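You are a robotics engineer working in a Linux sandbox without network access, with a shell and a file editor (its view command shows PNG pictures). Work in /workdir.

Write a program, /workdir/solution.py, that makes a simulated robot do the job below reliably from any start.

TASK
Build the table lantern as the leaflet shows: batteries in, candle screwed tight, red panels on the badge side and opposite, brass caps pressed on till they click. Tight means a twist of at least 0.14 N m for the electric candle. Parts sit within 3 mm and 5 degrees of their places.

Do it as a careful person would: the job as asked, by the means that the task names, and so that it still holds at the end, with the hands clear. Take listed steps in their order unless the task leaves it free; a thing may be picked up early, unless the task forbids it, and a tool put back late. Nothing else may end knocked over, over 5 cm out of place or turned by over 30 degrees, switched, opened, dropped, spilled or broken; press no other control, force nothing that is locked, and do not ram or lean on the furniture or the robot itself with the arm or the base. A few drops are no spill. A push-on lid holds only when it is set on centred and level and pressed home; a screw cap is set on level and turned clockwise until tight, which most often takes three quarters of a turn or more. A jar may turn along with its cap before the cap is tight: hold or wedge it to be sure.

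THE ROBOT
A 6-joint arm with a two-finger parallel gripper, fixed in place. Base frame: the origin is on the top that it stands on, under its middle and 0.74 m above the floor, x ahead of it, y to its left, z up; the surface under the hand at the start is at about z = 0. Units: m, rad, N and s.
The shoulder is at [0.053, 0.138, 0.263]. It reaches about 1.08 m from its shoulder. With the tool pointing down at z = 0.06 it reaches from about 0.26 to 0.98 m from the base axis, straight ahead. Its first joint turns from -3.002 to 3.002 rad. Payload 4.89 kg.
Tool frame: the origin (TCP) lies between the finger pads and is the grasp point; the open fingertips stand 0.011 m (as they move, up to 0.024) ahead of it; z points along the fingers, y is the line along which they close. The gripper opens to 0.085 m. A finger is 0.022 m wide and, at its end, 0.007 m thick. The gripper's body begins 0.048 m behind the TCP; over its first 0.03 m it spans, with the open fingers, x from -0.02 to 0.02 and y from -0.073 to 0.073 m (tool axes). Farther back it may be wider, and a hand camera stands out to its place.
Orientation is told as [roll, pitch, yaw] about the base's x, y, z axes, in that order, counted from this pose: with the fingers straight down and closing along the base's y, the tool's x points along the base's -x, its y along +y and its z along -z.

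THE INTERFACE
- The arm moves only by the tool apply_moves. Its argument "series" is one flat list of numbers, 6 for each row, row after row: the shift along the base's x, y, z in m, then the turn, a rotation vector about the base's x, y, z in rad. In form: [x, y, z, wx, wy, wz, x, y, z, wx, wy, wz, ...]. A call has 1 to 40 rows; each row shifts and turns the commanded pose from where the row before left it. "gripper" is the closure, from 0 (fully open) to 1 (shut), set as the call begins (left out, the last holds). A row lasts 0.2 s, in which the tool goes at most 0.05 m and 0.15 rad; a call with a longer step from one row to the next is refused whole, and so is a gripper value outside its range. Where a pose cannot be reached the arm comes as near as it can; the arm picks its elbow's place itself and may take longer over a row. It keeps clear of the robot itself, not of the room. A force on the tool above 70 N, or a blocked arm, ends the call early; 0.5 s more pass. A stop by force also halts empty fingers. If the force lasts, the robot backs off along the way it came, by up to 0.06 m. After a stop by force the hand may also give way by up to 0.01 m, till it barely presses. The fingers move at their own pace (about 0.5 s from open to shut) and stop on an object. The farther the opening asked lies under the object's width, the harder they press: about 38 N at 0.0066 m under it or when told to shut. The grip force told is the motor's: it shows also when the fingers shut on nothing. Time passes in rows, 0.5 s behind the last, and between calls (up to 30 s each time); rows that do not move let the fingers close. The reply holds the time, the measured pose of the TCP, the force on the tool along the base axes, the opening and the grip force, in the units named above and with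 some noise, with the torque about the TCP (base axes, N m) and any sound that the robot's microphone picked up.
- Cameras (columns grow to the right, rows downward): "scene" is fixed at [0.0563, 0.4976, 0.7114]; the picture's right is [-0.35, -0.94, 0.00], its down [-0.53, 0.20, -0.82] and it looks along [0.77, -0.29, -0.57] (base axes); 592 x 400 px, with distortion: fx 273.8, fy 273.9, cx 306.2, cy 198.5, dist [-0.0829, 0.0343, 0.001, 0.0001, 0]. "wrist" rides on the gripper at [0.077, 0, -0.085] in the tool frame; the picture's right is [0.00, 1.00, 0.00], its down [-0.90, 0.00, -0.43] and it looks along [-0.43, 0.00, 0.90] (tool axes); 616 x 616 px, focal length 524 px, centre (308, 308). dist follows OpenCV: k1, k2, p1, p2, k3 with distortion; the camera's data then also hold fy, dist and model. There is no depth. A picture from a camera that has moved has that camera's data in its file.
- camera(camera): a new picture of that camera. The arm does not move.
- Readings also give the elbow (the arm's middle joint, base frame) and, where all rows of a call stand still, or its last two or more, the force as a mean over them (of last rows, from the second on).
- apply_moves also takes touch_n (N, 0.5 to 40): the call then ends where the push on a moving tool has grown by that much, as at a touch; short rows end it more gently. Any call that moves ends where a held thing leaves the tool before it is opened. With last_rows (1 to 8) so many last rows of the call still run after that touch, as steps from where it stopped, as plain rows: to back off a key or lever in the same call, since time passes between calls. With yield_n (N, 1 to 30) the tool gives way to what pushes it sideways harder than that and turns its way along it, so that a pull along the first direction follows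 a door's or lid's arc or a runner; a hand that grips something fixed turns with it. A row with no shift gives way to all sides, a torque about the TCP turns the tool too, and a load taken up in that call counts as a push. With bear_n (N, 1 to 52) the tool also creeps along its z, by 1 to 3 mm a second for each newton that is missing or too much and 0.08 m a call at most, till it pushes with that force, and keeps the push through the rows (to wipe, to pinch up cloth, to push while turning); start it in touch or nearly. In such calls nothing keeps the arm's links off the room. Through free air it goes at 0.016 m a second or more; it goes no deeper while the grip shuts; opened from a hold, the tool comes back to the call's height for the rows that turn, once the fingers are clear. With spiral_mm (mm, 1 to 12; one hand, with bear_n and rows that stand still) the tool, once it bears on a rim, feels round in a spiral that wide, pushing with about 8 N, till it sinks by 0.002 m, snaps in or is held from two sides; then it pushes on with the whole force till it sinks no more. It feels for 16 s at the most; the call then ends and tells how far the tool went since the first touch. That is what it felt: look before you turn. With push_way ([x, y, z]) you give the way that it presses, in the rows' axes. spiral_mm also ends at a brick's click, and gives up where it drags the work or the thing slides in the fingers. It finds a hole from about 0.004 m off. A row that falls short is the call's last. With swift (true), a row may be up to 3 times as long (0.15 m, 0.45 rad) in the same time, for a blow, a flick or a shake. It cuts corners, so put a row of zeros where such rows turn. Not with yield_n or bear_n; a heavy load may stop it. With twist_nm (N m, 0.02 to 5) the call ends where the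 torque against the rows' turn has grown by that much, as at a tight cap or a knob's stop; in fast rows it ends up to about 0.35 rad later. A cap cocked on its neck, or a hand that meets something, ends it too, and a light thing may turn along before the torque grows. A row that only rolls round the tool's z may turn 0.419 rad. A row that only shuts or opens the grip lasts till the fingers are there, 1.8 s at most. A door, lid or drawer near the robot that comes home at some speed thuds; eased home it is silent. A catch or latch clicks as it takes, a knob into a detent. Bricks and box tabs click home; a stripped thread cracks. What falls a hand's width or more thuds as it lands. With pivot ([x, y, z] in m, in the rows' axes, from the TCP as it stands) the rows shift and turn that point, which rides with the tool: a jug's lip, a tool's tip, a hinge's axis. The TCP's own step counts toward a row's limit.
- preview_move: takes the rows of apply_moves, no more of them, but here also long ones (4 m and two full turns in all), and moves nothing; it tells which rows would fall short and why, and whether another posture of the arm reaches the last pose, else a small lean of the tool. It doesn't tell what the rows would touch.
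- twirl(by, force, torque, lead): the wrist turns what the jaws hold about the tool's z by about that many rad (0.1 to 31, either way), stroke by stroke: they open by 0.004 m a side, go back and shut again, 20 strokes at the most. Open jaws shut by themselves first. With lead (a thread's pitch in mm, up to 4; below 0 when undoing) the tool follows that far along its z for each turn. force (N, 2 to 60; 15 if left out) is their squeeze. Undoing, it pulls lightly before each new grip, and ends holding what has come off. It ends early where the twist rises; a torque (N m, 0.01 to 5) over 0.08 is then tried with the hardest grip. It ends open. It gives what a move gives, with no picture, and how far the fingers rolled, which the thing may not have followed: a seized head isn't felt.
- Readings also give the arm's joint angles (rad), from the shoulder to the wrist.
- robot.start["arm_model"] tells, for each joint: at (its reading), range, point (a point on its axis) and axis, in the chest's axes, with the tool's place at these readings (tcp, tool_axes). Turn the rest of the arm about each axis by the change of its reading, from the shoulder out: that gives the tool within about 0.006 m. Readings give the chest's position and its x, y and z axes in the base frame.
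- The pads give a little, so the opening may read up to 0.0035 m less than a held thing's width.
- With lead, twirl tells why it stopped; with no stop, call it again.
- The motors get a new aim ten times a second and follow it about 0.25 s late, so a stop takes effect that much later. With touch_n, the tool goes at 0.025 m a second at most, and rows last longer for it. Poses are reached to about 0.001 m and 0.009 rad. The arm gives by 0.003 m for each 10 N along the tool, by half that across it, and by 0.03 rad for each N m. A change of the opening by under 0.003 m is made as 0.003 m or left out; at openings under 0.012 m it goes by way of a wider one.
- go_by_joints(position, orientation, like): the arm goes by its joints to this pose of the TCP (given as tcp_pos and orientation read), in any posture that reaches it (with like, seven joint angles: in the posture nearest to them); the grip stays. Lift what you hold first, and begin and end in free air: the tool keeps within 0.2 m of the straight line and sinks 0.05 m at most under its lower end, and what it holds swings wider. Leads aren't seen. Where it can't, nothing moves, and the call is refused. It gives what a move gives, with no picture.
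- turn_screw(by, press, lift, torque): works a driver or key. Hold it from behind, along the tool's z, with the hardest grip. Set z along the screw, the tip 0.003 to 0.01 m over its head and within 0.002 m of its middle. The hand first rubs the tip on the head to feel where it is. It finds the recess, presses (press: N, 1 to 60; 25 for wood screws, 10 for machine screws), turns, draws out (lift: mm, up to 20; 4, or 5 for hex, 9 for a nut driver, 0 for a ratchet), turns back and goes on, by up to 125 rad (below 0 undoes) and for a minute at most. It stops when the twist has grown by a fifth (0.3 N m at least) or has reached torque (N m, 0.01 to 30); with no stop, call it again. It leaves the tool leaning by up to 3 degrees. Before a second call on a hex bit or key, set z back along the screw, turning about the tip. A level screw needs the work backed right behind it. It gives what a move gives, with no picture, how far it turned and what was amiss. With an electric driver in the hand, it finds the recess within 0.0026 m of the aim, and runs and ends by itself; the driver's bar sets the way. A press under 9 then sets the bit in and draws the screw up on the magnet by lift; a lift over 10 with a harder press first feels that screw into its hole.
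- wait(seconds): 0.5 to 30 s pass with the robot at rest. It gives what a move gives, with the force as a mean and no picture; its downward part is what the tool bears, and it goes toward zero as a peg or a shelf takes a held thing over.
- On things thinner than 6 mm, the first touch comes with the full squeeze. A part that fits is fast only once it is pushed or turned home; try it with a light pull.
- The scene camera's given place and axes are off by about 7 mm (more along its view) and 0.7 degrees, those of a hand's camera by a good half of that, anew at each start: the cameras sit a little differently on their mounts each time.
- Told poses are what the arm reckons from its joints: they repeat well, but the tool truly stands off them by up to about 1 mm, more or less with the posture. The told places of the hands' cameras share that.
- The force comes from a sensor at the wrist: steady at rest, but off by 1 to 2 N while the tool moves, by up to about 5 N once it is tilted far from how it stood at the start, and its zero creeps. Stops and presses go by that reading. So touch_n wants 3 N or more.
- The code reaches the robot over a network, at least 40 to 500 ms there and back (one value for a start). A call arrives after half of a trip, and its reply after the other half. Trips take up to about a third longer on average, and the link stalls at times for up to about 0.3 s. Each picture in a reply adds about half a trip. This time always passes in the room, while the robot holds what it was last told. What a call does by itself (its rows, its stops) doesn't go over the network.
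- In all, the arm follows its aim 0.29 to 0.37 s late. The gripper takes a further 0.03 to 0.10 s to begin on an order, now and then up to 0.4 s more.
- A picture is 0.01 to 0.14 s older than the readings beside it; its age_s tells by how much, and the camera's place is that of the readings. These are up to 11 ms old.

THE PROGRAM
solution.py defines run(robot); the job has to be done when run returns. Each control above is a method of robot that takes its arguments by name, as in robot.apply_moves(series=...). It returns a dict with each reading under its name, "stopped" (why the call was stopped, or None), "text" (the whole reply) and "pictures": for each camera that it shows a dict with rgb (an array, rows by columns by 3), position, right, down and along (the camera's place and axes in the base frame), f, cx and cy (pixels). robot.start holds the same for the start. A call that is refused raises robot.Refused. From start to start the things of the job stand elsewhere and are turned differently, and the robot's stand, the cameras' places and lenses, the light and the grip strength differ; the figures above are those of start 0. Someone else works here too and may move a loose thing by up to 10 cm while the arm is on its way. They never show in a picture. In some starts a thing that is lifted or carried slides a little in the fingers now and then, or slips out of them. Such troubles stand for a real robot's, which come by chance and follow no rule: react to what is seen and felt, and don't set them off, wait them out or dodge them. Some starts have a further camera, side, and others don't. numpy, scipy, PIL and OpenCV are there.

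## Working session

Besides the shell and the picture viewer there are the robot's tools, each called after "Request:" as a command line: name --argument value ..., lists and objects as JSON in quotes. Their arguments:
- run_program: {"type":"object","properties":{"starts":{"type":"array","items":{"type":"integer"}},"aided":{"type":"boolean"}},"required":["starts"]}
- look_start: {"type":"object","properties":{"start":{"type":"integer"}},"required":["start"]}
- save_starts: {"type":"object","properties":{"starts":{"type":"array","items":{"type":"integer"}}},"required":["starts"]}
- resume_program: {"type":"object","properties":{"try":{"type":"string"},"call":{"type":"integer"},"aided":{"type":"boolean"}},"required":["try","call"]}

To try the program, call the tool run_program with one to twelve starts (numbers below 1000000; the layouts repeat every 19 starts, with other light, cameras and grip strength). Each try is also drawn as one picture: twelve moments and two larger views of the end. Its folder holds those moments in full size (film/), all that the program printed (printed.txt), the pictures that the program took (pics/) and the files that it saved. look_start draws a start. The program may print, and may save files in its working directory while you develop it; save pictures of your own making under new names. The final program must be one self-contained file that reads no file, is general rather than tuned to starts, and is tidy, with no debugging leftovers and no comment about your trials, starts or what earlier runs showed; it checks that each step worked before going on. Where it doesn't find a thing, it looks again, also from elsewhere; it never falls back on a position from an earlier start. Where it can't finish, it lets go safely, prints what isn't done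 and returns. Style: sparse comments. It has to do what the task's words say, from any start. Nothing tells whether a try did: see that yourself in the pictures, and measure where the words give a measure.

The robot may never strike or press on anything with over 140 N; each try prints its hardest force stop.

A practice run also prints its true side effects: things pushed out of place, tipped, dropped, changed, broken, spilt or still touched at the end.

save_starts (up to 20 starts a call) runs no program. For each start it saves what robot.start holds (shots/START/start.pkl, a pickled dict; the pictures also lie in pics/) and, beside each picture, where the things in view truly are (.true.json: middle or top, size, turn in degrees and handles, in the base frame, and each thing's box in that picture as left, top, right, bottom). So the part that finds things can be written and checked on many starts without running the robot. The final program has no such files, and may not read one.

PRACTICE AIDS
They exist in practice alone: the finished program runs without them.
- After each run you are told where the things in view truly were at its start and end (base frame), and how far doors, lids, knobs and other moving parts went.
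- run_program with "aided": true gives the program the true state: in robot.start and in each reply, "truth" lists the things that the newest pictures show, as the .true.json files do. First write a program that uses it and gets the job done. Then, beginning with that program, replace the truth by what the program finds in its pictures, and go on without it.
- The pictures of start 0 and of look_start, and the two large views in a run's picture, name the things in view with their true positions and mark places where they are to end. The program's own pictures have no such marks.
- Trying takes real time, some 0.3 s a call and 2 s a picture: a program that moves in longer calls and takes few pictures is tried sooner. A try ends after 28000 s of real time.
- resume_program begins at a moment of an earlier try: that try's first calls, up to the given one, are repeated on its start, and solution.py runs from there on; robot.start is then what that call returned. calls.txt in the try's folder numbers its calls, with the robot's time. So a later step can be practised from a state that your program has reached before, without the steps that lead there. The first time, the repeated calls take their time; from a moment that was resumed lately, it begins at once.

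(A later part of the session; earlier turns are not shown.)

```bash
cd /workdir && cat src/e_arm.py src/f_worker.py src/h_seats.py
```

```text
# ---------------------------------------------------------------- the arm

SHOULDER, MAST = np.array([0.06, 0.0, 0.263]), np.array([-0.082, -0.204])
UPPER_ARM, FOREARM, WRIST, SIDESTEP, HAND = 0.425, 0.392, 0.1, 0.134, 0.242
JOINT_LOW = np.array([-2.4, -1.0, 0.22, -1.0, 0.45, -2.98])
JOINT_HIGH = np.array([2.0, 1.8, 2.72, 4.6, 2.6, 2.98])
LEEWAY, OPEN = 0.2, 0.085
NO_LOAD = np.zeros((0, 3))


class Trouble(Exception):
    """A step did not go as planned."""


class Blocked(Trouble):
    """The arm cannot get to where it should."""


def joints_for(T, leeway=0.0):
    """The joint angles for a tool pose with the elbow up, or None."""
    z = T[:3, 2]
    hub = T[:3, 3] - HAND * z - SHOULDER
    swing = heading(hub) - np.arcsin(min(SIDESTEP / np.hypot(hub[0], hub[1]), 1))
    ahead, left = np.array([np.cos(swing), np.sin(swing), 0]), np.array([-np.sin(swing), np.cos(swing), 0])
    pitch = np.arctan2(-z @ ahead, -z[2])
    link = np.cos(pitch) * ahead - np.sin(pitch) * EZ
    out, up = (hub - WRIST * link) @ ahead, (hub - WRIST * link)[2]
    cosine = (out ** 2 + up ** 2 - UPPER_ARM ** 2 - FOREARM ** 2) / (2 * UPPER_ARM * FOREARM)
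    if abs(cosine) > 1:
        return None
    elbow = np.arccos(cosine)
    lift = np.arctan2(out, up) - np.arctan2(FOREARM * np.sin(elbow), UPPER_ARM + FOREARM * cosine)
    roll = np.arctan2(link @ T[:3, 1], -link @ T[:3, 0])
    q = np.array([swing, lift, elbow, lift + elbow - pitch, np.arccos(np.clip(z @ left, -1, 1)), roll])
    return q if np.all((JOINT_LOW - leeway < q) & (q < JOINT_HIGH + leeway)) else None


def skeleton(q):
    """The arm's left direction, its elbow, wrist and hub, and the tool pose."""
    ahead, left = np.array([np.cos(q[0]), np.sin(q[0]), 0]), np.array([-np.sin(q[0]), np.cos(q[0]), 0])
    pitch = q[1] + q[2] - q[3]
    elbow = SHOULDER + UPPER_ARM * (np.sin(q[1]) * ahead + np.cos(q[1]) * EZ)
    wrist = elbow + FOREARM * (np.sin(q[1] + q[2]) * ahead + np.cos(q[1] + q[2]) * EZ)
    hub = wrist + SIDESTEP * left + WRIST * (np.cos(pitch) * ahead - np.sin(pitch) * EZ)
    axes = rot(EZ * q[0]) @ rot(EY * pitch) @ rot(EX * (PI / 2 - q[4])) @ DOWN @ rot(EZ * q[5])
    return left, elbow, wrist, hub, pose(hub + HAND * axes[:, 2], axes)


def tool_at(q):
    return skeleton(q)[-1]


def beads(a, b, radius, count):
    return np.c_[a + np.linspace(0, 1, count)[:, None] * (b - a), np.full(count, radius)]


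def packed(low, high):
    """Balls that fill a box given in mm."""
    low, high = np.minimum(low, high) * MM, np.maximum(low, high) * MM
    r = min(high - low) / 2
    grid = [np.linspace(a + r, b - r, 1 + int(np.ceil((b - a - 2 * r) / (1.4 * r) - 0.01))) for a, b in zip(low, high)]
    return np.array([(*p, r) for p in itertools.product(*grid)] + [(*p, 0) for p in itertools.product(*zip(low, high))])


@functools.cache
def hand_balls(width):
    """The hand at an opening given in mm, as balls in the tool's frame."""
    tip, half = fingertip(width * MM) / MM, width / 2
    boxes = [((-20, -65 - width / 10, -85), (20, 65 + width / 10, -58)), ((-20, -40, -70), (20, 40, -48)),
             ((-58, -18, -128), (-35, 18, -92)), ((40, -16, -135), (101, 16, -88))]
    for s in (-1, 1):
        boxes += [((-11, s * half, tip - 38), (11, s * (half + 7), tip)),
                  ((-12, s * (half + 3), tip - 45), (12, s * (half + 13), tip - 12)),
                  ((-17, s * (half + 2), tip - 60), (17, s * (half + 31), tip - 42)),
                  ((-19, s * half, -70), (19, s * (53 + 0.24 * width), tip - 58))]
    return np.concatenate([packed(*box) for box in boxes] + [beads(-0.11 * EZ, -0.15 * EZ, 0.042, 3)])


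def body_balls(q, width, load):
    """The arm, the hand and the points that it carries, or None where the robot would meet itself."""
    left, elbow, wrist, hub, T = skeleton(q)
    side, onward, z = wrist + SIDESTEP * left, (wrist - elbow) / FOREARM, T[:3, 2]
    hand = np.concatenate([hand_balls(round(width / MM)), np.c_[load, np.zeros(len(load))]])
    hand = np.c_[carry(T, hand[:, :3]), hand[:, 3]]
    limbs = np.concatenate([beads(SHOULDER - 0.12 * EZ, SHOULDER, 0.08, 3),
                            beads(SHOULDER + 0.14 * left, elbow + 0.14 * left, 0.07, 13),
                            beads(elbow + 0.15 * left, elbow + 0.01 * left, 0.068, 5),
                            beads(elbow + 0.007 * left, wrist + 0.007 * left, 0.046, 17)])
    if np.min(cdist(hand[:, :3], limbs[:, :3]) - hand[:, 3:] - limbs[:, 3]) < 0.011:
        return None
    if np.min(np.linalg.norm(limbs[:, :2] - MAST, axis=1) - limbs[:, 3]) < 0.062 or cdist([wrist], limbs[:3, :3]).min() < 0.168:
        return None
    knuckles = [(*(SHOULDER + 0.14 * left), 0.076), (*(wrist - 0.05 * onward), 0.054), (*wrist, 0.063),
                (*(wrist + 0.018 * left + 0.008 * onward), 0.063)]
    return np.concatenate([hand, limbs, knuckles, beads(wrist - 0.02 * left, side, 0.047, 5),
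                           beads(side + 0.2 * (side - hub), hub, 0.045, 4), beads(hub - 0.02 * z, hub + 0.07 * z, 0.045, 3)])


def shoulder_gap(thing, swing=-1.3):
    """How near the shoulder comes to a thing as the arm swings from the left to this angle."""
    swings = np.linspace(1.0, swing, 60)
    path = SHOULDER + 0.14 * np.c_[-np.sin(swings), np.cos(swings), 0 * swings]
    return thing.shape.distance(carry(inverse(thing.pose), path)).min() - 0.076


def joint_line(a, b):
    """Tool poses, a row apart, that take the joints straight from a to b."""
    steps = max(1, int(np.ceil(np.abs(b - a).max() / 0.14)))
    while True:
        poses = [tool_at(a + (b - a) * t) for t in np.linspace(0, 1, steps + 1)]
        most = np.max([np.divide(apart(*pair), (0.046, 0.14)) for pair in zip(poses, poses[1:])])
        if most <= 1:
            return poses[1:]
        steps = int(steps * most) + 1


def straight(A, B, stride=0.04):
    return between(A, B, max(1, int(np.ceil(np.max(np.divide(apart(A, B), (stride, min(0.14, 8 * stride))))))))


class Space:
    """Tells where the arm may go among some things, with a given opening and load."""

    def __init__(self, things, floor, width=OPEN, load=NO_LOAD, slack=0.0):
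        self.things = [(t.shape, inverse(t.pose), t.centre) for t in things]
        self.floor, self.width, self.load, self.slack = floor, width, load, slack

    def gaps(self, postures):
        """The clearance at each posture, or -1 all through if any cannot be taken."""
        balls = []
        for q in postures:
            balls.append(None if q is None else body_balls(q, self.width, self.load))
            if balls[-1] is None:
                return np.full(len(postures), -1.0)
        centres, radii = np.array(balls)[..., :3], np.array(balls)[..., 3]
        heights = centres[..., 2] - radii - self.floor
        gaps = np.minimum(np.minimum(5 * heights, heights + 0.005), 0.04)
        for shape, back, middle in self.things:
            close = np.sum((centres - middle) ** 2, axis=-1) < (radii + shape.radius + 0.05) ** 2
            if close.any():
                gaps[close] = np.minimum(gaps[close], shape.distance(carry(back, centres[close])) - radii[close])
        return gaps.min(1) + self.slack

    def gap(self, *poses):
        """The least clearance on straight lines through these tool poses."""
        way = list(poses[:1]) + [T for pair in zip(poses, poses[1:]) for T in straight(*pair, 0.015)]
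        postures = [joints_for(T) for T in way]
        least = self.gaps(postures).min()
        return -1.0 if least > -1 and np.abs(np.diff(postures, axis=0)).max(initial=0) > 0.5 else least

    def open_between(self, a, b, room, first=1.0, last=1.0):
        """Whether the joints can go straight with this much room, or less near a tight end."""
        length = np.abs(b - a) @ (0.8, 0.8, 0.55, 0.35, 0.35, 0.1)
        t = np.linspace(0, 1, int(length / 0.02) + 4)
        first, last = (0.6 * min(gap, 3 * gap - 0.001) for gap in (first, last))
        need = np.minimum(np.minimum(first + 8 * room * length * t, last + 8 * room * length * (1 - t)), room)
        return all(np.all(self.gaps(a + (b - a) * t[k::4, None]) > need[k::4]) for k in (2, 0, 1, 3))

    def route(self, A, B):
        """Postures that lead from one tool pose to the other, straight or up and over, or None."""
        a, b = joints_for(A, LEEWAY), joints_for(B, LEEWAY / 3)
        if a is None or b is None:
            return None
        first, last = self.gaps([a, b])
        for room in (0.025, 0.012, 0.005):
            if self.open_between(a, b, room, first, last):
                return [a, b]
            leaving, coming = [], []
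            for height, righted in itertools.product(self.floor + np.arange(0.16, 0.56, 0.065), (False, True)):
                for T, q, gap, found, others in ((A, a, first, leaving, coming), (B, b, last, coming, leaving)):
                    via = raised(T, height, righted)
                    if via is None or any(np.abs(via - v).max() < 0.03 for v in found):
                        continue
                    if self.open_between(q, via, room, gap):
                        found.append(via)
                        for other in others[:-3:-1]:
                            if self.open_between(via, other, room):
                                return [a, via, other, b] if found is leaving else [a, other, via, b]
        return None

    def way_out(self, T):
        """Postures that wind from a hemmed-in pose up into open air, found by a random tree, or None."""
        chance, ways = np.random.default_rng(0), [(T, [joints_for(T, LEEWAY)])]
        for _ in range(1500 if joints_for(T, LEEWAY) is not None else 0):
            A, way = ways[min(int(chance.exponential(0.2 * len(ways))), len(ways) - 1)]
            gap = self.gaps(way[-1:])[0]
            if A[2, 3] > self.floor + 0.36 and gap > 0.025:
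                return way
            B = pose(A[:3, 3] + 0.01 * (EZ - A[:3, 2]) + chance.normal(0, 0.015, 3), rot(chance.normal(0, 0.08, 3)) @ A[:3, :3])
            q = joints_for(B)
            if q is not None and self.open_between(way[-1], q, 0.006, gap):
                direct = len(way) > 1 and self.open_between(way[-2], q, 0.006, self.gaps(way[-2:-1])[0])
                ways.append((B, (way[:-1] if direct else way) + [q]))
                ways.sort(key=lambda w: -w[0][2, 3])
        return None

    def winding_route(self, A, B):
        out, home = self.way_out(A), self.way_out(B)
        across = out and home and self.route(tool_at(out[-1]), tool_at(home[-1]))
        return across and out[:-1] + across + home[-2::-1]


def raised(T, height, righted):
    """A posture with the tool over this pose, drawn in or out as far as the reach needs."""
    axes = T[:3, :3]
    if righted:
        axes = rot(unit(np.cross(axes[:, 2], -EZ)) * np.arccos(np.clip(-axes[2, 2], -1, 1))) @ axes
    for scale in (1, 0.97, 0.94, 0.9, 0.85, 0.78, 0.7, 1.15, 1.4):
        q = joints_for(pose((*T[:2, 3] * scale, max(height, T[2, 3])), axes))
        if q is not None:
            return q
    return None


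class Arm:
    def __init__(self, robot):
        self.robot, self.reading = robot, robot.start
        self.aim, self.doubt = self.tool, np.full(6, 0.3)
        self.clicked = self.leant = False

    @property
    def tool(self):
        return pose(self.reading["tcp_pos"], Rotation.from_euler("xyz", self.reading["orientation"]).as_matrix() @ DOWN)

    @property
    def width(self):
        return float(np.clip(self.reading["width"], 0, OPEN))

    @property
    def force(self):
        return np.array(self.reading["contact_force"])

    @property
    def twist(self):
        return self.reading["torque"][2]

    def heed_reply(self):
        """Notes what the last reply tells. Returns why the move counts as cut short, if it does."""
        text = self.reading["text"]
        self.clicked |= "snap" in text or "click" in text
        if "leant on" in text and not self.leant:
            self.leant = True
            return "the arm touched something"
        return "a pose is out of reach" if "out of reach" in text else self.reading["stopped"]

    def follow(self, poses, **options):
        """Sends one row for each pose. Returns why the robot stopped, if it did."""
        for first in range(0, len(poses), 40):
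            way = [self.aim] + poses[first:first + 40]
            rows = [(*(B[:3, 3] - A[:3, 3]), *rotvec(B[:3, :3] @ A[:3, :3].T)) for A, B in zip(way, way[1:])]
            self.reading = self.robot.apply_moves(series=[float(v) for row in rows for v in row], **options)
            self.aim, stopped, tool = way[-1], self.heed_reply(), self.tool
            if stopped and "row's line" in stopped:
                passed = [T for pair in zip(way, way[1:]) for T in [pair[0]] + straight(*pair, 0.0002)]
                self.aim = min(passed, key=lambda T: np.hypot(*np.multiply(apart(T, tool), (1, 0.05))))
                self.doubt += 50 * unit(np.multiply(rows[-1], (1, 1, 1, 0.05, 0.05, 0.05))) ** 2
            elif stopped or "bear_n" in options or "yield_n" in options:
                self.lose_track()
            if stopped:
                return stopped
        return None

    def through(self, *stations, **options):
        """Goes straight from station to station, each a pose and the stride to reach it with."""
        poses = [self.aim]
        for T, stride in stations:
            poses += straight(poses[-1], T, stride)
        return self.follow(poses[1:], **options)

    def line(self, T, stride=0.04, **options):
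        return self.through((T, stride), **options)

    def shift(self, by, stride=0.04, **options):
        return self.line(shifted(self.aim, by), stride, **options)

    def fly(self, poses, **options):
        """A move through free air, at whose end the reckoned aim is checked against the reading."""
        stopped = self.follow(poses + poses[-1:], **options)
        if stopped:
            raise Trouble(stopped)
        tool, gain = self.tool, self.doubt / (self.doubt + 1)
        self.aim = pose(self.aim[:3, 3] + gain[:3] * (tool - self.aim)[:3, 3],
                        rot(gain[3:] * rotvec(tool[:3, :3] @ self.aim[:3, :3].T)) @ self.aim[:3, :3])
        self.doubt = gain
        if apart(tool, self.aim)[0] > 0.003:
            self.lose_track()

    def lose_track(self):
        self.aim, self.doubt = self.tool, np.full(6, 50.0)

    def grip(self, width):
        self.follow([self.aim] * 2, gripper=float(np.clip(1 - width / OPEN, 0, 1)))


# ---------------------------------------------------------------- moving and looking

CAMERA, GAZE = np.array([0.077, 0.0, -0.085]), unit(np.array([-0.43, 0.0, 0.9]))
# stages of survey poses: distance from the arm's axis, pitch of the tool, bearings in degrees
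SURVEY = (((0.40, 0.44, (17, 50)), (0.60, 0.12, (45, 27, 9))),
          ((0.60, 0.12, (-9, -27)),),
          ((0.60, 0.12, (-45,)), (0.40, 0.44, (-50, -17))))


def bearing(point):
    return heading(point - SHOULDER)


class Worker:
    """The arm with its camera and what is known of the things around it."""

    def __init__(self, robot):
        self.arm, self.lens, self.scene = Arm(robot), Lens(), Scene((), Table())
        self.held, self.hold = None, None

    def space(self, *ignored):
        load = carry(self.hold, self.held.shape.cloud) if self.held else NO_LOAD
        return Space(self.scene.but(self.held, *ignored), self.scene.z, self.arm.width, load)

    def go(self, T):
        space = self.space()
        route = space.route(self.arm.aim, T) or space.winding_route(self.arm.aim, T)
        if route is None:
            raise Blocked("no free way for the arm")
        legs = [joint_line(a, b) for a, b in zip(route, route[1:])]
        self.arm.fly([P for leg in legs for P in leg + leg[-1:]][:-1])

    def withdraw(self):
        spot = self.arm.aim[:3, 3]
        for T in (self.arm.aim, pose(spot, rot(EZ * bearing(spot)) @ DOWN)):
            if raised(T, 0.42, True) is not None:
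                return self.go(tool_at(raised(T, 0.42, True)))
        raise Blocked("no free way up")

    def open_to(self, width):
        """Sets the opening of the empty fingers, first rising clear of anything that they would meet."""
        if Space(self.scene.things, self.scene.z, width).gap(self.arm.aim) < 0.004:
            self.withdraw()
        self.arm.grip(width)

    def snap(self):
        picture = self.arm.robot.camera(camera="wrist")["pictures"]["wrist"]
        if self.held:
            self.held.pose = self.arm.tool @ self.hold
        return View(picture, self.lens, self.arm.tool, self.arm.width, [copy.copy(self.held)] if self.held else [])

    def look(self, points, distance, earlier=(), ignored=(), slant=0.0):
        """A view of the points from a free place, and from another side than the earlier views."""
        target, space, here = points.mean(0), self.space(), joints_for(self.arm.aim)
        others, options = self.scene.but(self.held, *ignored), []
        for far, lean, yaw in itertools.product((1, 1.3, 1.7), (0, 0.3, 0.6), np.arange(12) * PI / 6):
            axes = rot(EZ * bearing(target)) @ rot(-EY * lean) @ rot(EZ * yaw) @ rot(-EY * slant) @ DOWN
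            eye = target - far * distance * axes @ GAZE
            T = pose(eye - axes @ CAMERA, axes)
            q = joints_for(T)
            if q is not None:
                alike = max((unit(target - v.pose[:3, 3]) @ axes @ GAZE for v in earlier), default=0)
                travel = 0 if here is None else np.abs(q - here).max()
                hidden = covered(eye, points, others).mean()
                options.append((far + lean + 0.1 * travel + 4 * hidden + 8 * max(alike - 0.8, 0), T))
        for _, T in sorted(options, key=lambda o: o[0]):
            if space.gap(T) > 0.015 and space.route(self.arm.aim, T):
                self.go(T)
                return self.snap()
        raise Blocked("no place to look from")

    def survey(self, arcs, offset):
        """Views of the work area from above, from those poses that are free."""
        views = []
        for radius, pitch, bearings in arcs:
            for angle in np.radians(bearings) + offset:
                spot = SHOULDER[:2] + radius * np.array([np.cos(angle), np.sin(angle)])
                T = pose((*spot, 0.42), rot(EZ * angle) @ rot(EY * pitch) @ DOWN)
                if self.space().gap(T) > 0.005 and self.space().route(self.arm.aim, T):
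                    self.go(T)
                    views.append(self.snap())
        return views


# ---------------------------------------------------------------- the lantern

class Seat:
    """A part's place in the base's frame."""

    def __init__(self, kind, place, red=False):
        self.kind, self.pose, self.red = kind, place, red


def side(k, z):
    """The middle of a side of the lantern; side 0 has the badge."""
    return turned(EZ, k * PI / 2) @ pose((0, -0.058, z))


# in the leaflet's order
SEATS = ([Seat("battery", pose((0.00835 * a, 0, 0.035))) for a in (-1, 1)]
         + [Seat("candle", pose(0.042 * EZ))]
         + [Seat("post", level(0.058 * a, 0.058 * b, 0.014, k * PI / 2)) for k, (a, b) in enumerate(CORNERS)]
         + [Seat("panel", side(k, 0.035), red=k % 2 == 0) for k in range(4)]
         + [Seat("strip", side(k, 0.147)) for k in range(4)]
         + [Seat("frame", pose(0.185 * EZ))]
         + [Seat("cap", pose((0.058 * a, 0.058 * b, 0.1975))) for a, b in CORNERS])
NEEDED = collections.Counter(seat.kind for seat in SEATS)
# how far over its seat a part meets the rim, is surely past the rim, and is clear of the lantern
ENTRY = {"battery": 0.020, "candle": 0.013, "post": 0.021, "panel": 0.150, "strip": 0.038, "frame": 0.023, "cap": 0.0105}
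INSIDE = {"battery": 0.0175, "candle": 0.009, "post": 0.013, "panel": 0.142, "strip": 0.030, "frame": 0.015, "cap": 0.0065}
CLEAR = {**ENTRY, "candle": 0.044, "panel": 0.173, "strip": 0.061}
HEADROOM = 0.025
THREAD_PITCH, TIGHT = 0.0032, 0.2
PATIENCE = 50


def lantern(T, *kinds):
    return [Thing(seat.kind, T @ seat.pose) for seat in SEATS if seat.kind in kinds]


def roomy_place(base, others, table):
    """The nearest pose of the base at which the arm reaches all round the lantern and no part is shut in."""
    def suits(T):
        for part in others:
            if part.kind in ("battery", "candle", "panel", "strip") and np.linalg.norm(part.centre - T[:3, 3]) < 0.25:
                walls = [Thing("base", T)] if part.kind in ROUND else lantern(T, "post", "panel")
                if not Planner(part, walls, table).can_take():
                    return False
        for panel in lantern(T, "panel"):
            planner = Planner(panel, [], table)
            if all(planner.putting([panel.pose], 0.2, grip.tool, grip.width)[0] == np.inf for grip in planner.grips[:10]):
                return False
        return True

    marks = np.arange(-5, 6) * 0.015
    return next(Planner(base, others, table).slides(itertools.product(marks, marks, np.arange(-2, 3) * 0.2), suits), base.pose)
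```

```bash
cd /workdir && cat src/g_grips.py
```

```text
# ---------------------------------------------------------------- choosing grips

ROUND, PLATES = ("battery", "candle", "cap"), ("panel", "strip")
WIDTHS = {"battery": 14, "candle": 48, "cap": 18, "post": 18, "panel": 5, "strip": 5, "frame": 14, "base": 39, "leaflet": 3}
STANDOFF, RETREAT = 0.065, 0.05


class Grip:
    """The tool's pose in a part's frame, with the fingertips so many mm past a point of the part.

    With a skew the fingers meet a plate at that angle, and it settles between them as it is lifted.
    """

    def __init__(self, point, frame, tilt, width, depth, cost, skew=0.0):
        self.least, self.width, self.cost = width * MM, (width + 2 * depth * abs(np.tan(skew))) * MM, cost
        self.skew = skew  # DEV
        self.tool, self.settled = (
            pose(np.array(point) * MM, rot(frame) @ rot(EX * a) @ rot(EY * tilt) @ DOWN) @ pose((depth * MM - fingertip(w)) * EZ)
            for a, w in ((skew, self.width), (0, self.least)))


def both_ways(*values):
    return [s * v for v in values for s in (1, -1)]


def low_depth(tilt, radius):
    """How far slanted fingertips can go past the axis of a lying part before they meet the table."""
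    return (radius - 1.3 - 11 * abs(np.cos(tilt))) / abs(np.sin(tilt))


def grips(thing):
    kind, width, none = thing.kind, WIDTHS[thing.kind], np.zeros(3)
    tilts, slants = [0] + both_ways(0.2, 0.4, 0.6, 0.85), both_ways(0.8, 1.0, 1.2, 1.4, PI / 2, 1.9, 2.3)
    quarters = np.arange(4)[:, None] * PI / 2 * EZ
    if kind == "battery" and thing.upright:
        found = [Grip(41 * EZ, none, t, width, 12 - 8 * abs(t), abs(t)) for t in tilts]
    elif kind == "battery":
        found = [Grip(40 * EZ, none, t, width, low_depth(t, 7), abs(t - 0.9) / 2) for t in slants[2:]]
    elif kind == "candle" and thing.upright:
        found = [Grip(52 * EZ, none, t, width, 16, abs(t)) for t in tilts]
    elif kind == "candle":
        found = [Grip(44 * EZ, none, t, width, depth, abs(t - 0.7) / 3 + (14 - depth) / 20)
                 for t in both_ways(0.6) + slants for depth in (14, 4)]
    elif kind == "cap" and thing.upright:
        found = [Grip((2 + 11 * abs(np.sin(t))) * EZ, none, t, width, 0, abs(t)) for t in tilts]
    elif kind == "cap":
        found = [Grip((5.5 + 4.5 * abs(t) if abs(t) < 1.6 else 6) * EZ, none, t, width, low_depth(t, 9),
                      abs(abs(t) - 1.25) + 0.4 * (t < 0)) for t in slants]
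    elif kind == "post":
        found = [Grip(150 * EZ, q, t, width, 19, abs(t)) for q in quarters for t in tilts if thing.upright]
    elif kind == "base":
        found = [Grip(45 * EZ, k * PI / 4 * EZ, t, width, 7 - 10 * abs(t), abs(t)) for k in range(8) for t in tilts[:5]]
    elif kind == "leaflet":
        found = [Grip((aside, 149, 264), rotvec(rot(-EX * PI / 6) @ rot(q)), t, width, 22, 3 * t * t + abs(aside) / 100)
                 for q in quarters[::2] for t in tilts for aside in [0] + both_ways(60, 120)]
    else:
        height, depth = {"panel": (102, 10), "strip": (30, 8), "frame": (45, 14)}[kind]
        found = [Grip((aside, 0, height), q, t, width, depth, abs(t) + abs(aside) / 40)
                 for q in quarters[::2] for t in tilts for aside in (0, -18, 18)]
    if kind in PLATES and thing.astray:
        size = np.ptp(thing.shape.bounds, axis=0) / MM
        found += edge_grips(size / 2 * EZ, np.eye(3), *size)
    return sorted(found, key=lambda grip: grip.cost)


def edge_grips(centre, axes, length, thickness, height):
    """Grips on the faces of a plate that lies in the x-z plane of these axes, from any of its edges."""
    found = []
    for k, half in itertools.product(range(4), (0, PI)):
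        frame = axes @ rot(EY * k * PI / 2) @ rot(EZ * half)
        along, out = (height, length) if k % 2 else (length, height)
        for aside in [0] + both_ways(20, 38) if along > 100 else [0]:
            edge, cost = centre + frame @ (aside, 0, out / 2), 1 + abs(aside) / 200
            found += [Grip(edge - 9 * frame[:, 2], rotvec(frame), t, thickness, 7, cost + abs(t) / 4)
                      for t in [0] + both_ways(0.4, 0.8, 1.05)]
            found += [Grip(edge - depth / np.cos(skew) * frame[:, 2], rotvec(frame), 0, thickness, depth,
                           cost + 2 * abs(skew) + 2 / depth, skew) for skew in both_ways(0.25, 0.5, 0.7) for depth in (7, 4)]
    return found


def rough_grips(thing):
    """Grips that won't do for seating a part but are good enough to put it down elsewhere."""
    kind, slants, found = thing.kind, both_ways(0.8, 1.0, 1.2, PI / 2, 1.9, 2.1, 2.3), []
    if kind == "cap" and not thing.upright:
        found = [Grip(9 * EZ, EX * yaw, t, 8.9 + 12.2 * abs(np.sin(yaw)) + 8.9 * np.cos(yaw), low_depth(t, 9), 2 + abs(np.cos(t)))
                 for yaw in [PI / 2] + both_ways(1.15, 0.75, 0.35) for t in slants]
    elif kind == "post" and thing.astray:
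        for z, roll, t in itertools.product((36, 60, 85, 110, 135, 158), np.arange(16) * PI / 8, slants):
            width = 18 * (abs(np.cos(roll)) + abs(np.sin(roll)))
            found.append(Grip(z * EZ, roll * EZ, t, width, low_depth(t, 9), width / 9 + abs(z - 105) / 100))
    elif kind == "strip" and thing.astray:
        for aside, roll, t in itertools.product([0] + both_ways(20, 42), [0] + both_ways(0.25, 0.5), slants):
            width, rise = 37 * np.cos(roll) + 5 * abs(np.sin(roll)), 18.5 * abs(np.sin(roll))
            found += [Grip((aside, 0, 18.5), EX * (a + roll), t + PI / 2, width, low_depth(t, max(rise + 1, 2.6)),
                           1.5 + abs(aside) / 100 + abs(np.cos(t)) + 3 * abs(roll)) for a in both_ways(PI / 2)]
    elif kind == "frame" and thing.astray:
        found = edge_grips(6 * EZ, rot(EX * PI / 2), 146, 12, 146)
        found += [Grip((aside, 60 * a, 6), q * EZ, t + PI / 2, 26, low_depth(t, 6), 1 + abs(np.cos(t)) / 2)
                  for aside in (0, -25, 25) for a in (-1, 1) for q in (0, PI) for t in slants]
    return sorted(found, key=lambda grip: grip.cost)


def likes(kind, T):
    """The poses in which a part looks and fits as in this one."""
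    if kind in ROUND and abs(T[2, 2]) < 0.5:
        across = unit(np.cross(T[:3, 2], EZ))
        T = pose(T[:3, 3], np.c_[np.cross(across, T[:3, 2]), across, T[:3, 2]])
        return [T @ turned(EZ, half + roll) for half in (0, PI) for roll in ((0, -0.3, 0.3) if kind == "candle" else (0,))]
    count = 24 if kind in ROUND else 1 if kind == "post" else 2
    return [T @ turned(EZ, 2 * PI * k / count) for k in range(count)]


def backed(T, distance):
    return shifted(T, -distance * T[:3, 2])


def awkwardness(space, T, *others):
    """Grows as the room between T and the other poses gets tight or the arm nears the ends of its reach."""
    gap = space.gap(T)
    for other in others:
        gap = min(gap, space.gap(T, other)) if gap > 0.0008 else gap
    if gap <= 0.0008:
        return np.inf
    q = joints_for(T)
    return 100 * max(0.006 - gap, 0) + np.maximum(0.25 - np.minimum(q - JOINT_LOW, JOINT_HIGH - q), 0).sum()


class Move:
    """A way to take a part: the grip, the part's pose as gripped, the opening to come with and any place to put it down."""

    def __init__(self, cost, grip, start, opening):
        self.cost, self.grip, self.start, self.opening = cost, grip, start, opening
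        self.tool, self.end = start @ grip.tool, None


class Stroke:
    """A way to move a part with the fingertips: touch it along a direction, bear on it and follow these poses."""

    def __init__(self, opening, direction, poses):
        self.opening, self.direction, self.poses, self.tool = opening, direction, poses, poses[0]
        self.approach = [shifted(self.tool, up * EZ - 0.02 * direction) for up in (0.04, 0)]


class Planner:
    """Chooses how to take a part so that it can also be put where it has to go."""

    def __init__(self, part, others, table, tried=()):
        self.part, self.others, self.table, self.floor, self.tried = part, others, table, table.z, tried
        self.grips, self.rough = grips(part), rough_grips(part)
        self.taking_here = functools.cache(functools.partial(self.taking, part.pose))

    def around(self):
        return np.concatenate([carry(t.pose, t.shape.cloud) for t in self.others])

    def room(self, T):
        """The gap between the part at T and the other things."""
        return self.part.shape.distance(carry(inverse(T), self.around)).min()

    def wariness(self, tool):
        """A cost on tool poses that were tried in vain more than once."""
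        return max(sum(near(tool, T, 0.01, 0.3) for T in self.tried) - 1, 0)

    def taking(self, T, grip):
        """The move that takes the part at T with this grip, or None."""
        kind, best = self.part.kind, Move(np.inf, grip, T, OPEN)
        if kind not in ROUND and (T @ grip.tool)[2, 2] > min((T @ grip.settled)[2, 2] + 1e-6, -0.2):
            return None
        for spare in (0.016, 0.009):
            space = Space(self.others + [Thing(kind, T)], self.floor, grip.width + spare)
            for P in likes(kind, T) if kind in ROUND else [T]:
                tool = P @ grip.tool
                cost = grip.cost + awkwardness(space, tool, backed(tool, STANDOFF)) + abs(tool[2, 1]) + self.wariness(tool)
                if cost < best.cost and joints_for(shifted(tool, 0.032 * Thing(kind, P).way_up)) is not None:
                    best = Move(cost, grip, P, space.width)
                if best.cost < grip.cost + 0.06:
                    return best
        return best if best.cost < np.inf else None

    def can_take(self, more_grips=()):
        return any(self.taking_here(grip) for grip in [*self.grips, *more_grips])

    def putting(self, goals, rise, grip_tool, width, slack=0.0):
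        """The cost of lowering the part by so much onto the best goal, that goal's index and the part's pose."""
        space, best = Space(self.others, self.floor, width + 0.008, slack=slack), (np.inf, None, None)
        for k, goal in enumerate(goals):
            for P in likes(self.part.kind, goal):
                tool = P @ grip_tool
                cost = awkwardness(space, tool, shifted(tool, rise * EZ), backed(tool, RETREAT)) + self.wariness(tool)
                if cost < best[0]:
                    best = (cost, k, P)
                if cost < 0.01:
                    return best
        return best

    def move(self, T, goals, rise, known=None, more_grips=()):
        """The best move from T to any of the goals, or None."""
        best, least, known = None, np.inf, {} if known is None else known
        taking = self.taking_here if T is self.part.pose else functools.partial(self.taking, T)
        for grip in [*self.grips, *more_grips]:
            move = taking(grip) if grip.cost + known.get(grip, 0) < least else None
            if move and move.cost < least:
                if grip not in known:
                    known[grip] = self.putting(goals, rise, grip.settled, grip.width)[0]
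                if move.cost + known[grip] < least:
                    least = move.cost + known[grip]
                    best = Move(least, grip, move.start, move.opening)
        return best

    def clearance(self, points):
        return np.min([t.shape.distance(carry(inverse(t.pose), points)) for t in self.others], axis=0)

    def roominess(self, spots):
        low, high = (self.clearance(spots + height * EZ) for height in (0.01, 0.2))
        return 2 * np.minimum(low, 0.07) + np.minimum(high, 0.18) - 0.3 * np.abs(np.hypot(*spots[:, :2].T) - 0.68)

    def free_spots(self):
        """Roomy spots on the table, the best first."""
        spots, chosen = self.table.spots(0.08), []
        spots = spots[self.clearance(spots + 0.01 * EZ) > self.part.shape.radius + 0.012]
        for spot in spots[np.argsort(-self.roominess(spots))]:
            if all(np.linalg.norm(spot - other) > 0.09 for other in chosen):
                chosen.append(spot)
        return chosen[:5]

    def walls(self, kinds=RACKS):
        """Frames at the foot of the racks' sides, with y pointing outward, the nearest first."""
        found = []
        for rack, k in itertools.product((t for t in self.others if t.kind in kinds), range(4)):
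            along, out = np.roll(rack.shape.bounds[1][:2], k)
            found += [rack.pose @ turned(EZ, k * PI / 2) @ pose((aside, out, 0)) for aside in {0, *both_ways(max(along - 0.03, 0))}]
        return sorted(found, key=lambda wall: np.linalg.norm(carry(wall, 0.06 * EY) - self.part.centre))

    def stands(self, rest):
        """For each free place, the part's poses if it rested there in this way. Panels need a rack's slot."""
        part = self.part
        centred = shifted(rest, -carry(rest, np.mean(part.shape.bounds, axis=0)) * (1, 1, 0))
        loose = Planner(part, [t for t in self.others if t.kind not in RACKS], self.table)
        slots = [t.pose for rack in self.others if rack.kind in RACKS for t in rack_load(rack.kind, rack.pose) if t.kind in PLATES]
        return ([[T] for T in slots if part.kind in PLATES and loose.room(T) > 0.015]
                + [[level(*spot, yaw) @ centred for yaw in np.arange(12) * PI / 6] for spot in self.free_spots() if part.kind != "panel"])

    def resting_places(self):
        return [T for rest in RESTS[self.part.kind] for poses in self.stands(rest) for T in poses]

    def move_aside(self, T):
        """The best move to this place, or None, also if the part was put there twice in vain."""
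        if sum(near(T, P, 0.005, 4) for P in self.tried) > 1:
            return None
        move = self.move(self.part.pose, [T], 0.03, more_grips=self.rough)
        if move:
            move.end = T
        return move

    def detour(self, goals, rise, coming=()):
        """A move to a place from which the part can go to a goal once the coming things stand, or None.

        A fallen flat-sided part may have to be turned upright in several stages.
        """
        part = self.part
        if not (part.kind in ROUND or part.astray) or not self.can_take(self.rough):
            return None
        rests = RESTS[part.kind]
        if part.kind in ROUND:
            rests = [min(rests, key=lambda T: abs(T[2, 2] - part.pose[2, 2]))]
        for stage, (_, alike) in enumerate(itertools.groupby(rests, lambda T: round(T[2, 2]))):
            resting, alike, known, places = copy.copy(part), list(alike), {}, []
            resting.pose = alike[0]
            later = Planner(resting, [*self.others, *coming], self.table)
            for poses in [poses for rest in alike for poses in later.stands(rest)]:
                onward = [later.move(T, goals, rise, known, later.rough if stage else ()) for T in poses]
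                for second in sorted(filter(None, onward), key=lambda move: move.cost):
                    first = self.move_aside(second.start)
                    if first:
                        return first
                    places.append(second.start)
            goals, rise = (goals if stage else []) + places[:24], 0.03
        return None

    def shelving(self, goals, rise):
        """A move that leaves a plate flat on the post rack with its top edge jutting out, or None.

        A panel, held by its faces, is leant on the rack and tips onto it.
        """
        part, known, size = self.part, {}, np.ptp(self.part.shape.bounds, axis=0)
        if part.kind not in PLATES or not part.astray or not self.can_take(self.rough):
            return None
        for k, wall in itertools.product((2, 1, 3), self.walls(["post rack"])):
            centred = turned(EY, k * PI / 2) @ pose(-size / 2 * EZ)
            flat = wall @ pose((0, -0.006, 0.0285), rot(EX * PI / 2)) @ centred
            leaning = wall @ pose((0, 0.01, 0.001), rot(EX * 0.25)) @ pose(size[0 if k % 2 else 2] / 2 * EZ) @ centred
            end = flat if part.kind == "strip" else leaning
            move = min(self.room(flat), self.room(end)) > -0.001 and self.move_aside(end)
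            if move and self.move(flat, goals, rise, known):
                return move
        return None

    def as_it_lies(self, spots):
        """The part's poses on these spots if it were laid down without being righted."""
        part = self.part
        lying = shifted(part.pose, -np.r_[part.centre[:2], carry(part.pose, part.shape.cloud)[:, 2].min()])
        return [level(*spot, yaw) @ lying for spot in spots for yaw in np.arange(12) * PI / 6]

    def removal(self):
        """A move that lays a fallen part in a roomier place, or None."""
        if not self.part.astray or not self.can_take(self.rough):
            return None
        here = self.roominess(np.r_[self.part.centre[:2], self.floor][None])
        spots = [spot for spot in self.free_spots() if self.roominess(spot[None]) > here + 0.02]
        return next(filter(None, map(self.move_aside, self.as_it_lies(spots))), None)

    def handier(self, goals, rise):
        return self.detour(goals, rise) or self.shelving(goals, rise) or self.removal()

    def first_move(self, goals, rise):
        return self.move(self.part.pose, goals, rise) or self.handier(goals, rise)

    def best_stroke(self, strokes):
        space = Space(self.others, self.floor, strokes[0].opening)
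        free = (s for s in sorted(strokes, key=lambda s: self.wariness(s.tool))
                if space.gap(s.tool) > 0.003 and space.gap(s.poses[-1]) > 0.003)
        return next((s for s in free if space.gap(*s.approach, *s.poses, shifted(s.poses[-1], 0.04 * EZ)) > 0.003), None)

    def rake(self, spot, turn=0.0, wanted=lambda spot, turn: True):
        """The stroke that drags the part by its top to this spot and turns it by so much, if it is wanted there."""
        part = self.part
        start = level(*part.centre, heading(part.pose[:3, 0]))
        end = level(*spot[:2], part.centre[2], heading(part.pose[:3, 0]) + turn)
        need = min(self.room(part.pose) - 0.002, 0.003)
        if any(self.room(T @ inverse(start) @ part.pose) < need for T in straight(start, end, 0.012)) or not wanted(spot, turn):
            return None
        all_round = np.arange(12) * PI / 6
        spread = {"panel": all_round, "strip": both_ways(PI / 2)}.get(part.kind, ())
        for opening, yaws in ((0.05, spread), (0.0, all_round if abs(turn) < 0.25 else ())):
            hands = [pose(np.ptp(part.shape.bounds, axis=0).min() / 2 * EZ, rot(EZ * yaw) @ rot(EY * tilt) @ DOWN)
                     @ pose((-0.011 * np.sign(tilt), 0, -fingertip(opening))) for tilt in [0] + both_ways(0.3, 0.6) for yaw in yaws]
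            stroke = hands and self.best_stroke([Stroke(opening, -EZ, [start @ hand, end @ hand]) for hand in hands])
            if stroke:
                return stroke
        return None

    def swing_up(self, wall, length):
        """The stroke that pushes a flat panel against a wall and swings it up until it leans there, or None."""
        tips = [carry(wall, rot(EX * a) @ (0, length, 0.0014) + (0.005 * np.sin(a) + 0.011) * EY)
                for a in np.linspace(0, PI / 2 + 0.1, 15)]
        hands = [pose(fingertip(0) * EZ, wall[:3, :3] @ rot(EZ * yaw) @ DOWN) for yaw in both_ways(PI / 2)]
        return self.best_stroke([Stroke(0.0, -wall[:3, 1], [shifted(hand, tip) for tip in tips]) for hand in hands])

    def walling(self):
        """The stroke that brings a flat panel to the foot of a wall, or stands it up once it is there, or None."""
        part = self.part
        for wall in self.walls():
            turn, spot = heading(wall[:3, 0]) - heading(part.pose[:3, 0]), carry(wall, 0.062 * EY)
            swing = self.swing_up(wall, (0.112 if abs(wrap(turn, PI)) < PI / 4 else 0.107) - 0.004)
            there = np.linalg.norm(spot - part.centre) < 0.011 and abs(wrap(turn, PI / 2)) < 0.25
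            stroke = swing and (swing if there else self.rake(spot, wrap(turn, PI / 2)))
            if stroke and self.table.inset(spot) > 0.04:
                return stroke
        return None

    def handy(self, spot, turn):
        """Whether a strip could be taken if it lay flat on this spot, turned by so much."""
        axes = rot(EZ * (heading(self.part.pose[:3, 0]) + turn))
        tools = [backed(pose(spot + 0.007 * EZ, axes @ rot(EZ * half) @ rot(EY * tilt) @ DOWN), fingertip(0.04))
                 for tilt in [0] + both_ways(0.37) for half in (0, PI)]
        return any(Space(self.others, self.floor, 0.053).gap(T, backed(T, STANDOFF)) > 0.006 for T in tools)

    def stroke(self):
        """A stroke that brings a fallen part nearer to being taken, or None."""
        part = self.part
        flat = abs(part.pose[2, 1]) > 0.99 and part.centre[2] < self.floor + 0.008
        here = np.r_[part.centre[:2], self.floor]
        spots = np.r_[[here], self.table.spots(min(self.table.inset(here), 0.08))]
        merit = self.roominess(spots) - 0.2 * np.linalg.norm(spots - here, axis=1)
        strokes = (self.rake(spots[k]) for k in np.argsort(-merit) if merit[k] > merit[0] + 0.01)
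        if part.kind == "panel" and flat:
            strokes = itertools.chain([self.walling()], strokes)
        elif part.kind == "strip" and not (flat and self.handy(here, 0)):
            ends = itertools.product(spots[np.argsort(-merit)[:300]], [0] + both_ways(0.4, 0.8, 1.2) * bool(flat))
            strokes = itertools.chain((self.rake(*end, self.handy) for end in ends), strokes)
        return next(filter(None, strokes), None)

    def slide(self, T, only=None, margin=0.005):
        """The best move that slides the part over the table to this pose, or None."""
        best, least, way = None, np.inf, [self.part.pose] + straight(self.part.pose, T, 0.008)[::-1]
        for grip in only or self.grips:
            space, ends = Space(self.others, self.floor, grip.width + 0.024), (self.part.pose @ grip.tool, T @ grip.tool)
            stations = [backed(ends[0], STANDOFF), *ends, backed(ends[1], STANDOFF)]
            if grip.cost < least and space.gap(*stations) > 0.004:
                cost = grip.cost + self.wariness(ends[0]) + 3 * max(-0.3 - joints_for(stations[0])[1], 0)
                if cost < least and all(self.gap_to_part(P, grip, space.width) > margin for P in way):
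                    best, least = Move(cost, grip, self.part.pose, space.width), cost
        return best

    def sliding_grips(self):
        return [grip for grip in self.grips if self.slide(self.part.pose, [grip])]

    def slides(self, steps, suits):
        """The suitable poses, the nearest first, that the part can slide to by these shifts and turns in its own frame."""
        part = self.part
        inset, need = min(self.table.inset(part.centre) - 0.01, 0.09), min(self.room(part.pose) - 0.001, 0.008)
        for x, y, yaw in sorted(steps, key=lambda s: np.linalg.norm(np.multiply(s, (1, 1, 0.5 * part.shape.radius)))):
            T = part.pose @ level(x, y, 0, yaw)
            if (self.table.inset(Thing(part.kind, T).centre) > inset and self.room(T) > need and suits(T)
                    and all(self.room(S) > need for S in straight(part.pose, T, 0.012))):
                yield T

    def gap_to_part(self, T, grip, opening):
        """How near all but the fingers come to the part at T, in this grip and as the arm swings round to it."""
        part, tool = Thing(self.part.kind, T), T @ grip.tool
        postures = joints_for(tool), joints_for(backed(tool, STANDOFF))
        bodies = [None if q is None else body_balls(q, opening, NO_LOAD) for q in postures]
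        if any(body is None for body in bodies):
            return -1.0
        balls = np.concatenate(bodies)
        balls = balls[np.linalg.norm(balls[:, :3] - tool[:3, 3], axis=1) > 0.05]
        gaps = part.shape.distance(carry(inverse(T), balls[:, :3])) - balls[:, 3]
        return min(gaps.min(), shoulder_gap(part, min(q[0] for q in postures)))

    def leaflet_aside(self, leaflet, solve):
        """The nearest place at which the leaflet is easy to take again and solve(planner) finds a way, or None."""
        part, rest = self.part, [t for t in self.others if t is not leaflet]
        without, mover = Planner(part, rest, self.table), Planner(leaflet, rest + [part], self.table)
        mover.grips = mover.sliding_grips()
        moves = [solve(without)]
        if not moves[0]:
            return None
        moves += itertools.islice(filter(None, map(without.taking_here, without.grips + without.rough)), 12)
        bodies = np.array([body_balls(joints_for(move.tool), moves[0].opening, NO_LOAD) for move in moves])

        def makes_way(T):
            gaps = leaflet.shape.distance(carry(inverse(T), bodies[..., :3].reshape(-1, 3))) - bodies[..., 3].ravel()
            return gaps.reshape(len(moves), -1).min(1).max() > 0.015

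        steps = itertools.product(np.arange(-15, 16) * 0.03, np.arange(-12, 7) * 0.02, np.arange(-4, 5) * 0.12)
        for T in itertools.islice(mover.slides(steps, makes_way), 60):
            moved = Thing("leaflet", T)
            if (mover.slide(T) and len(Planner(moved, rest, self.table).sliding_grips()) > 7
                    and solve(Planner(part, rest + [moved], self.table))):
                return T
        return None
```

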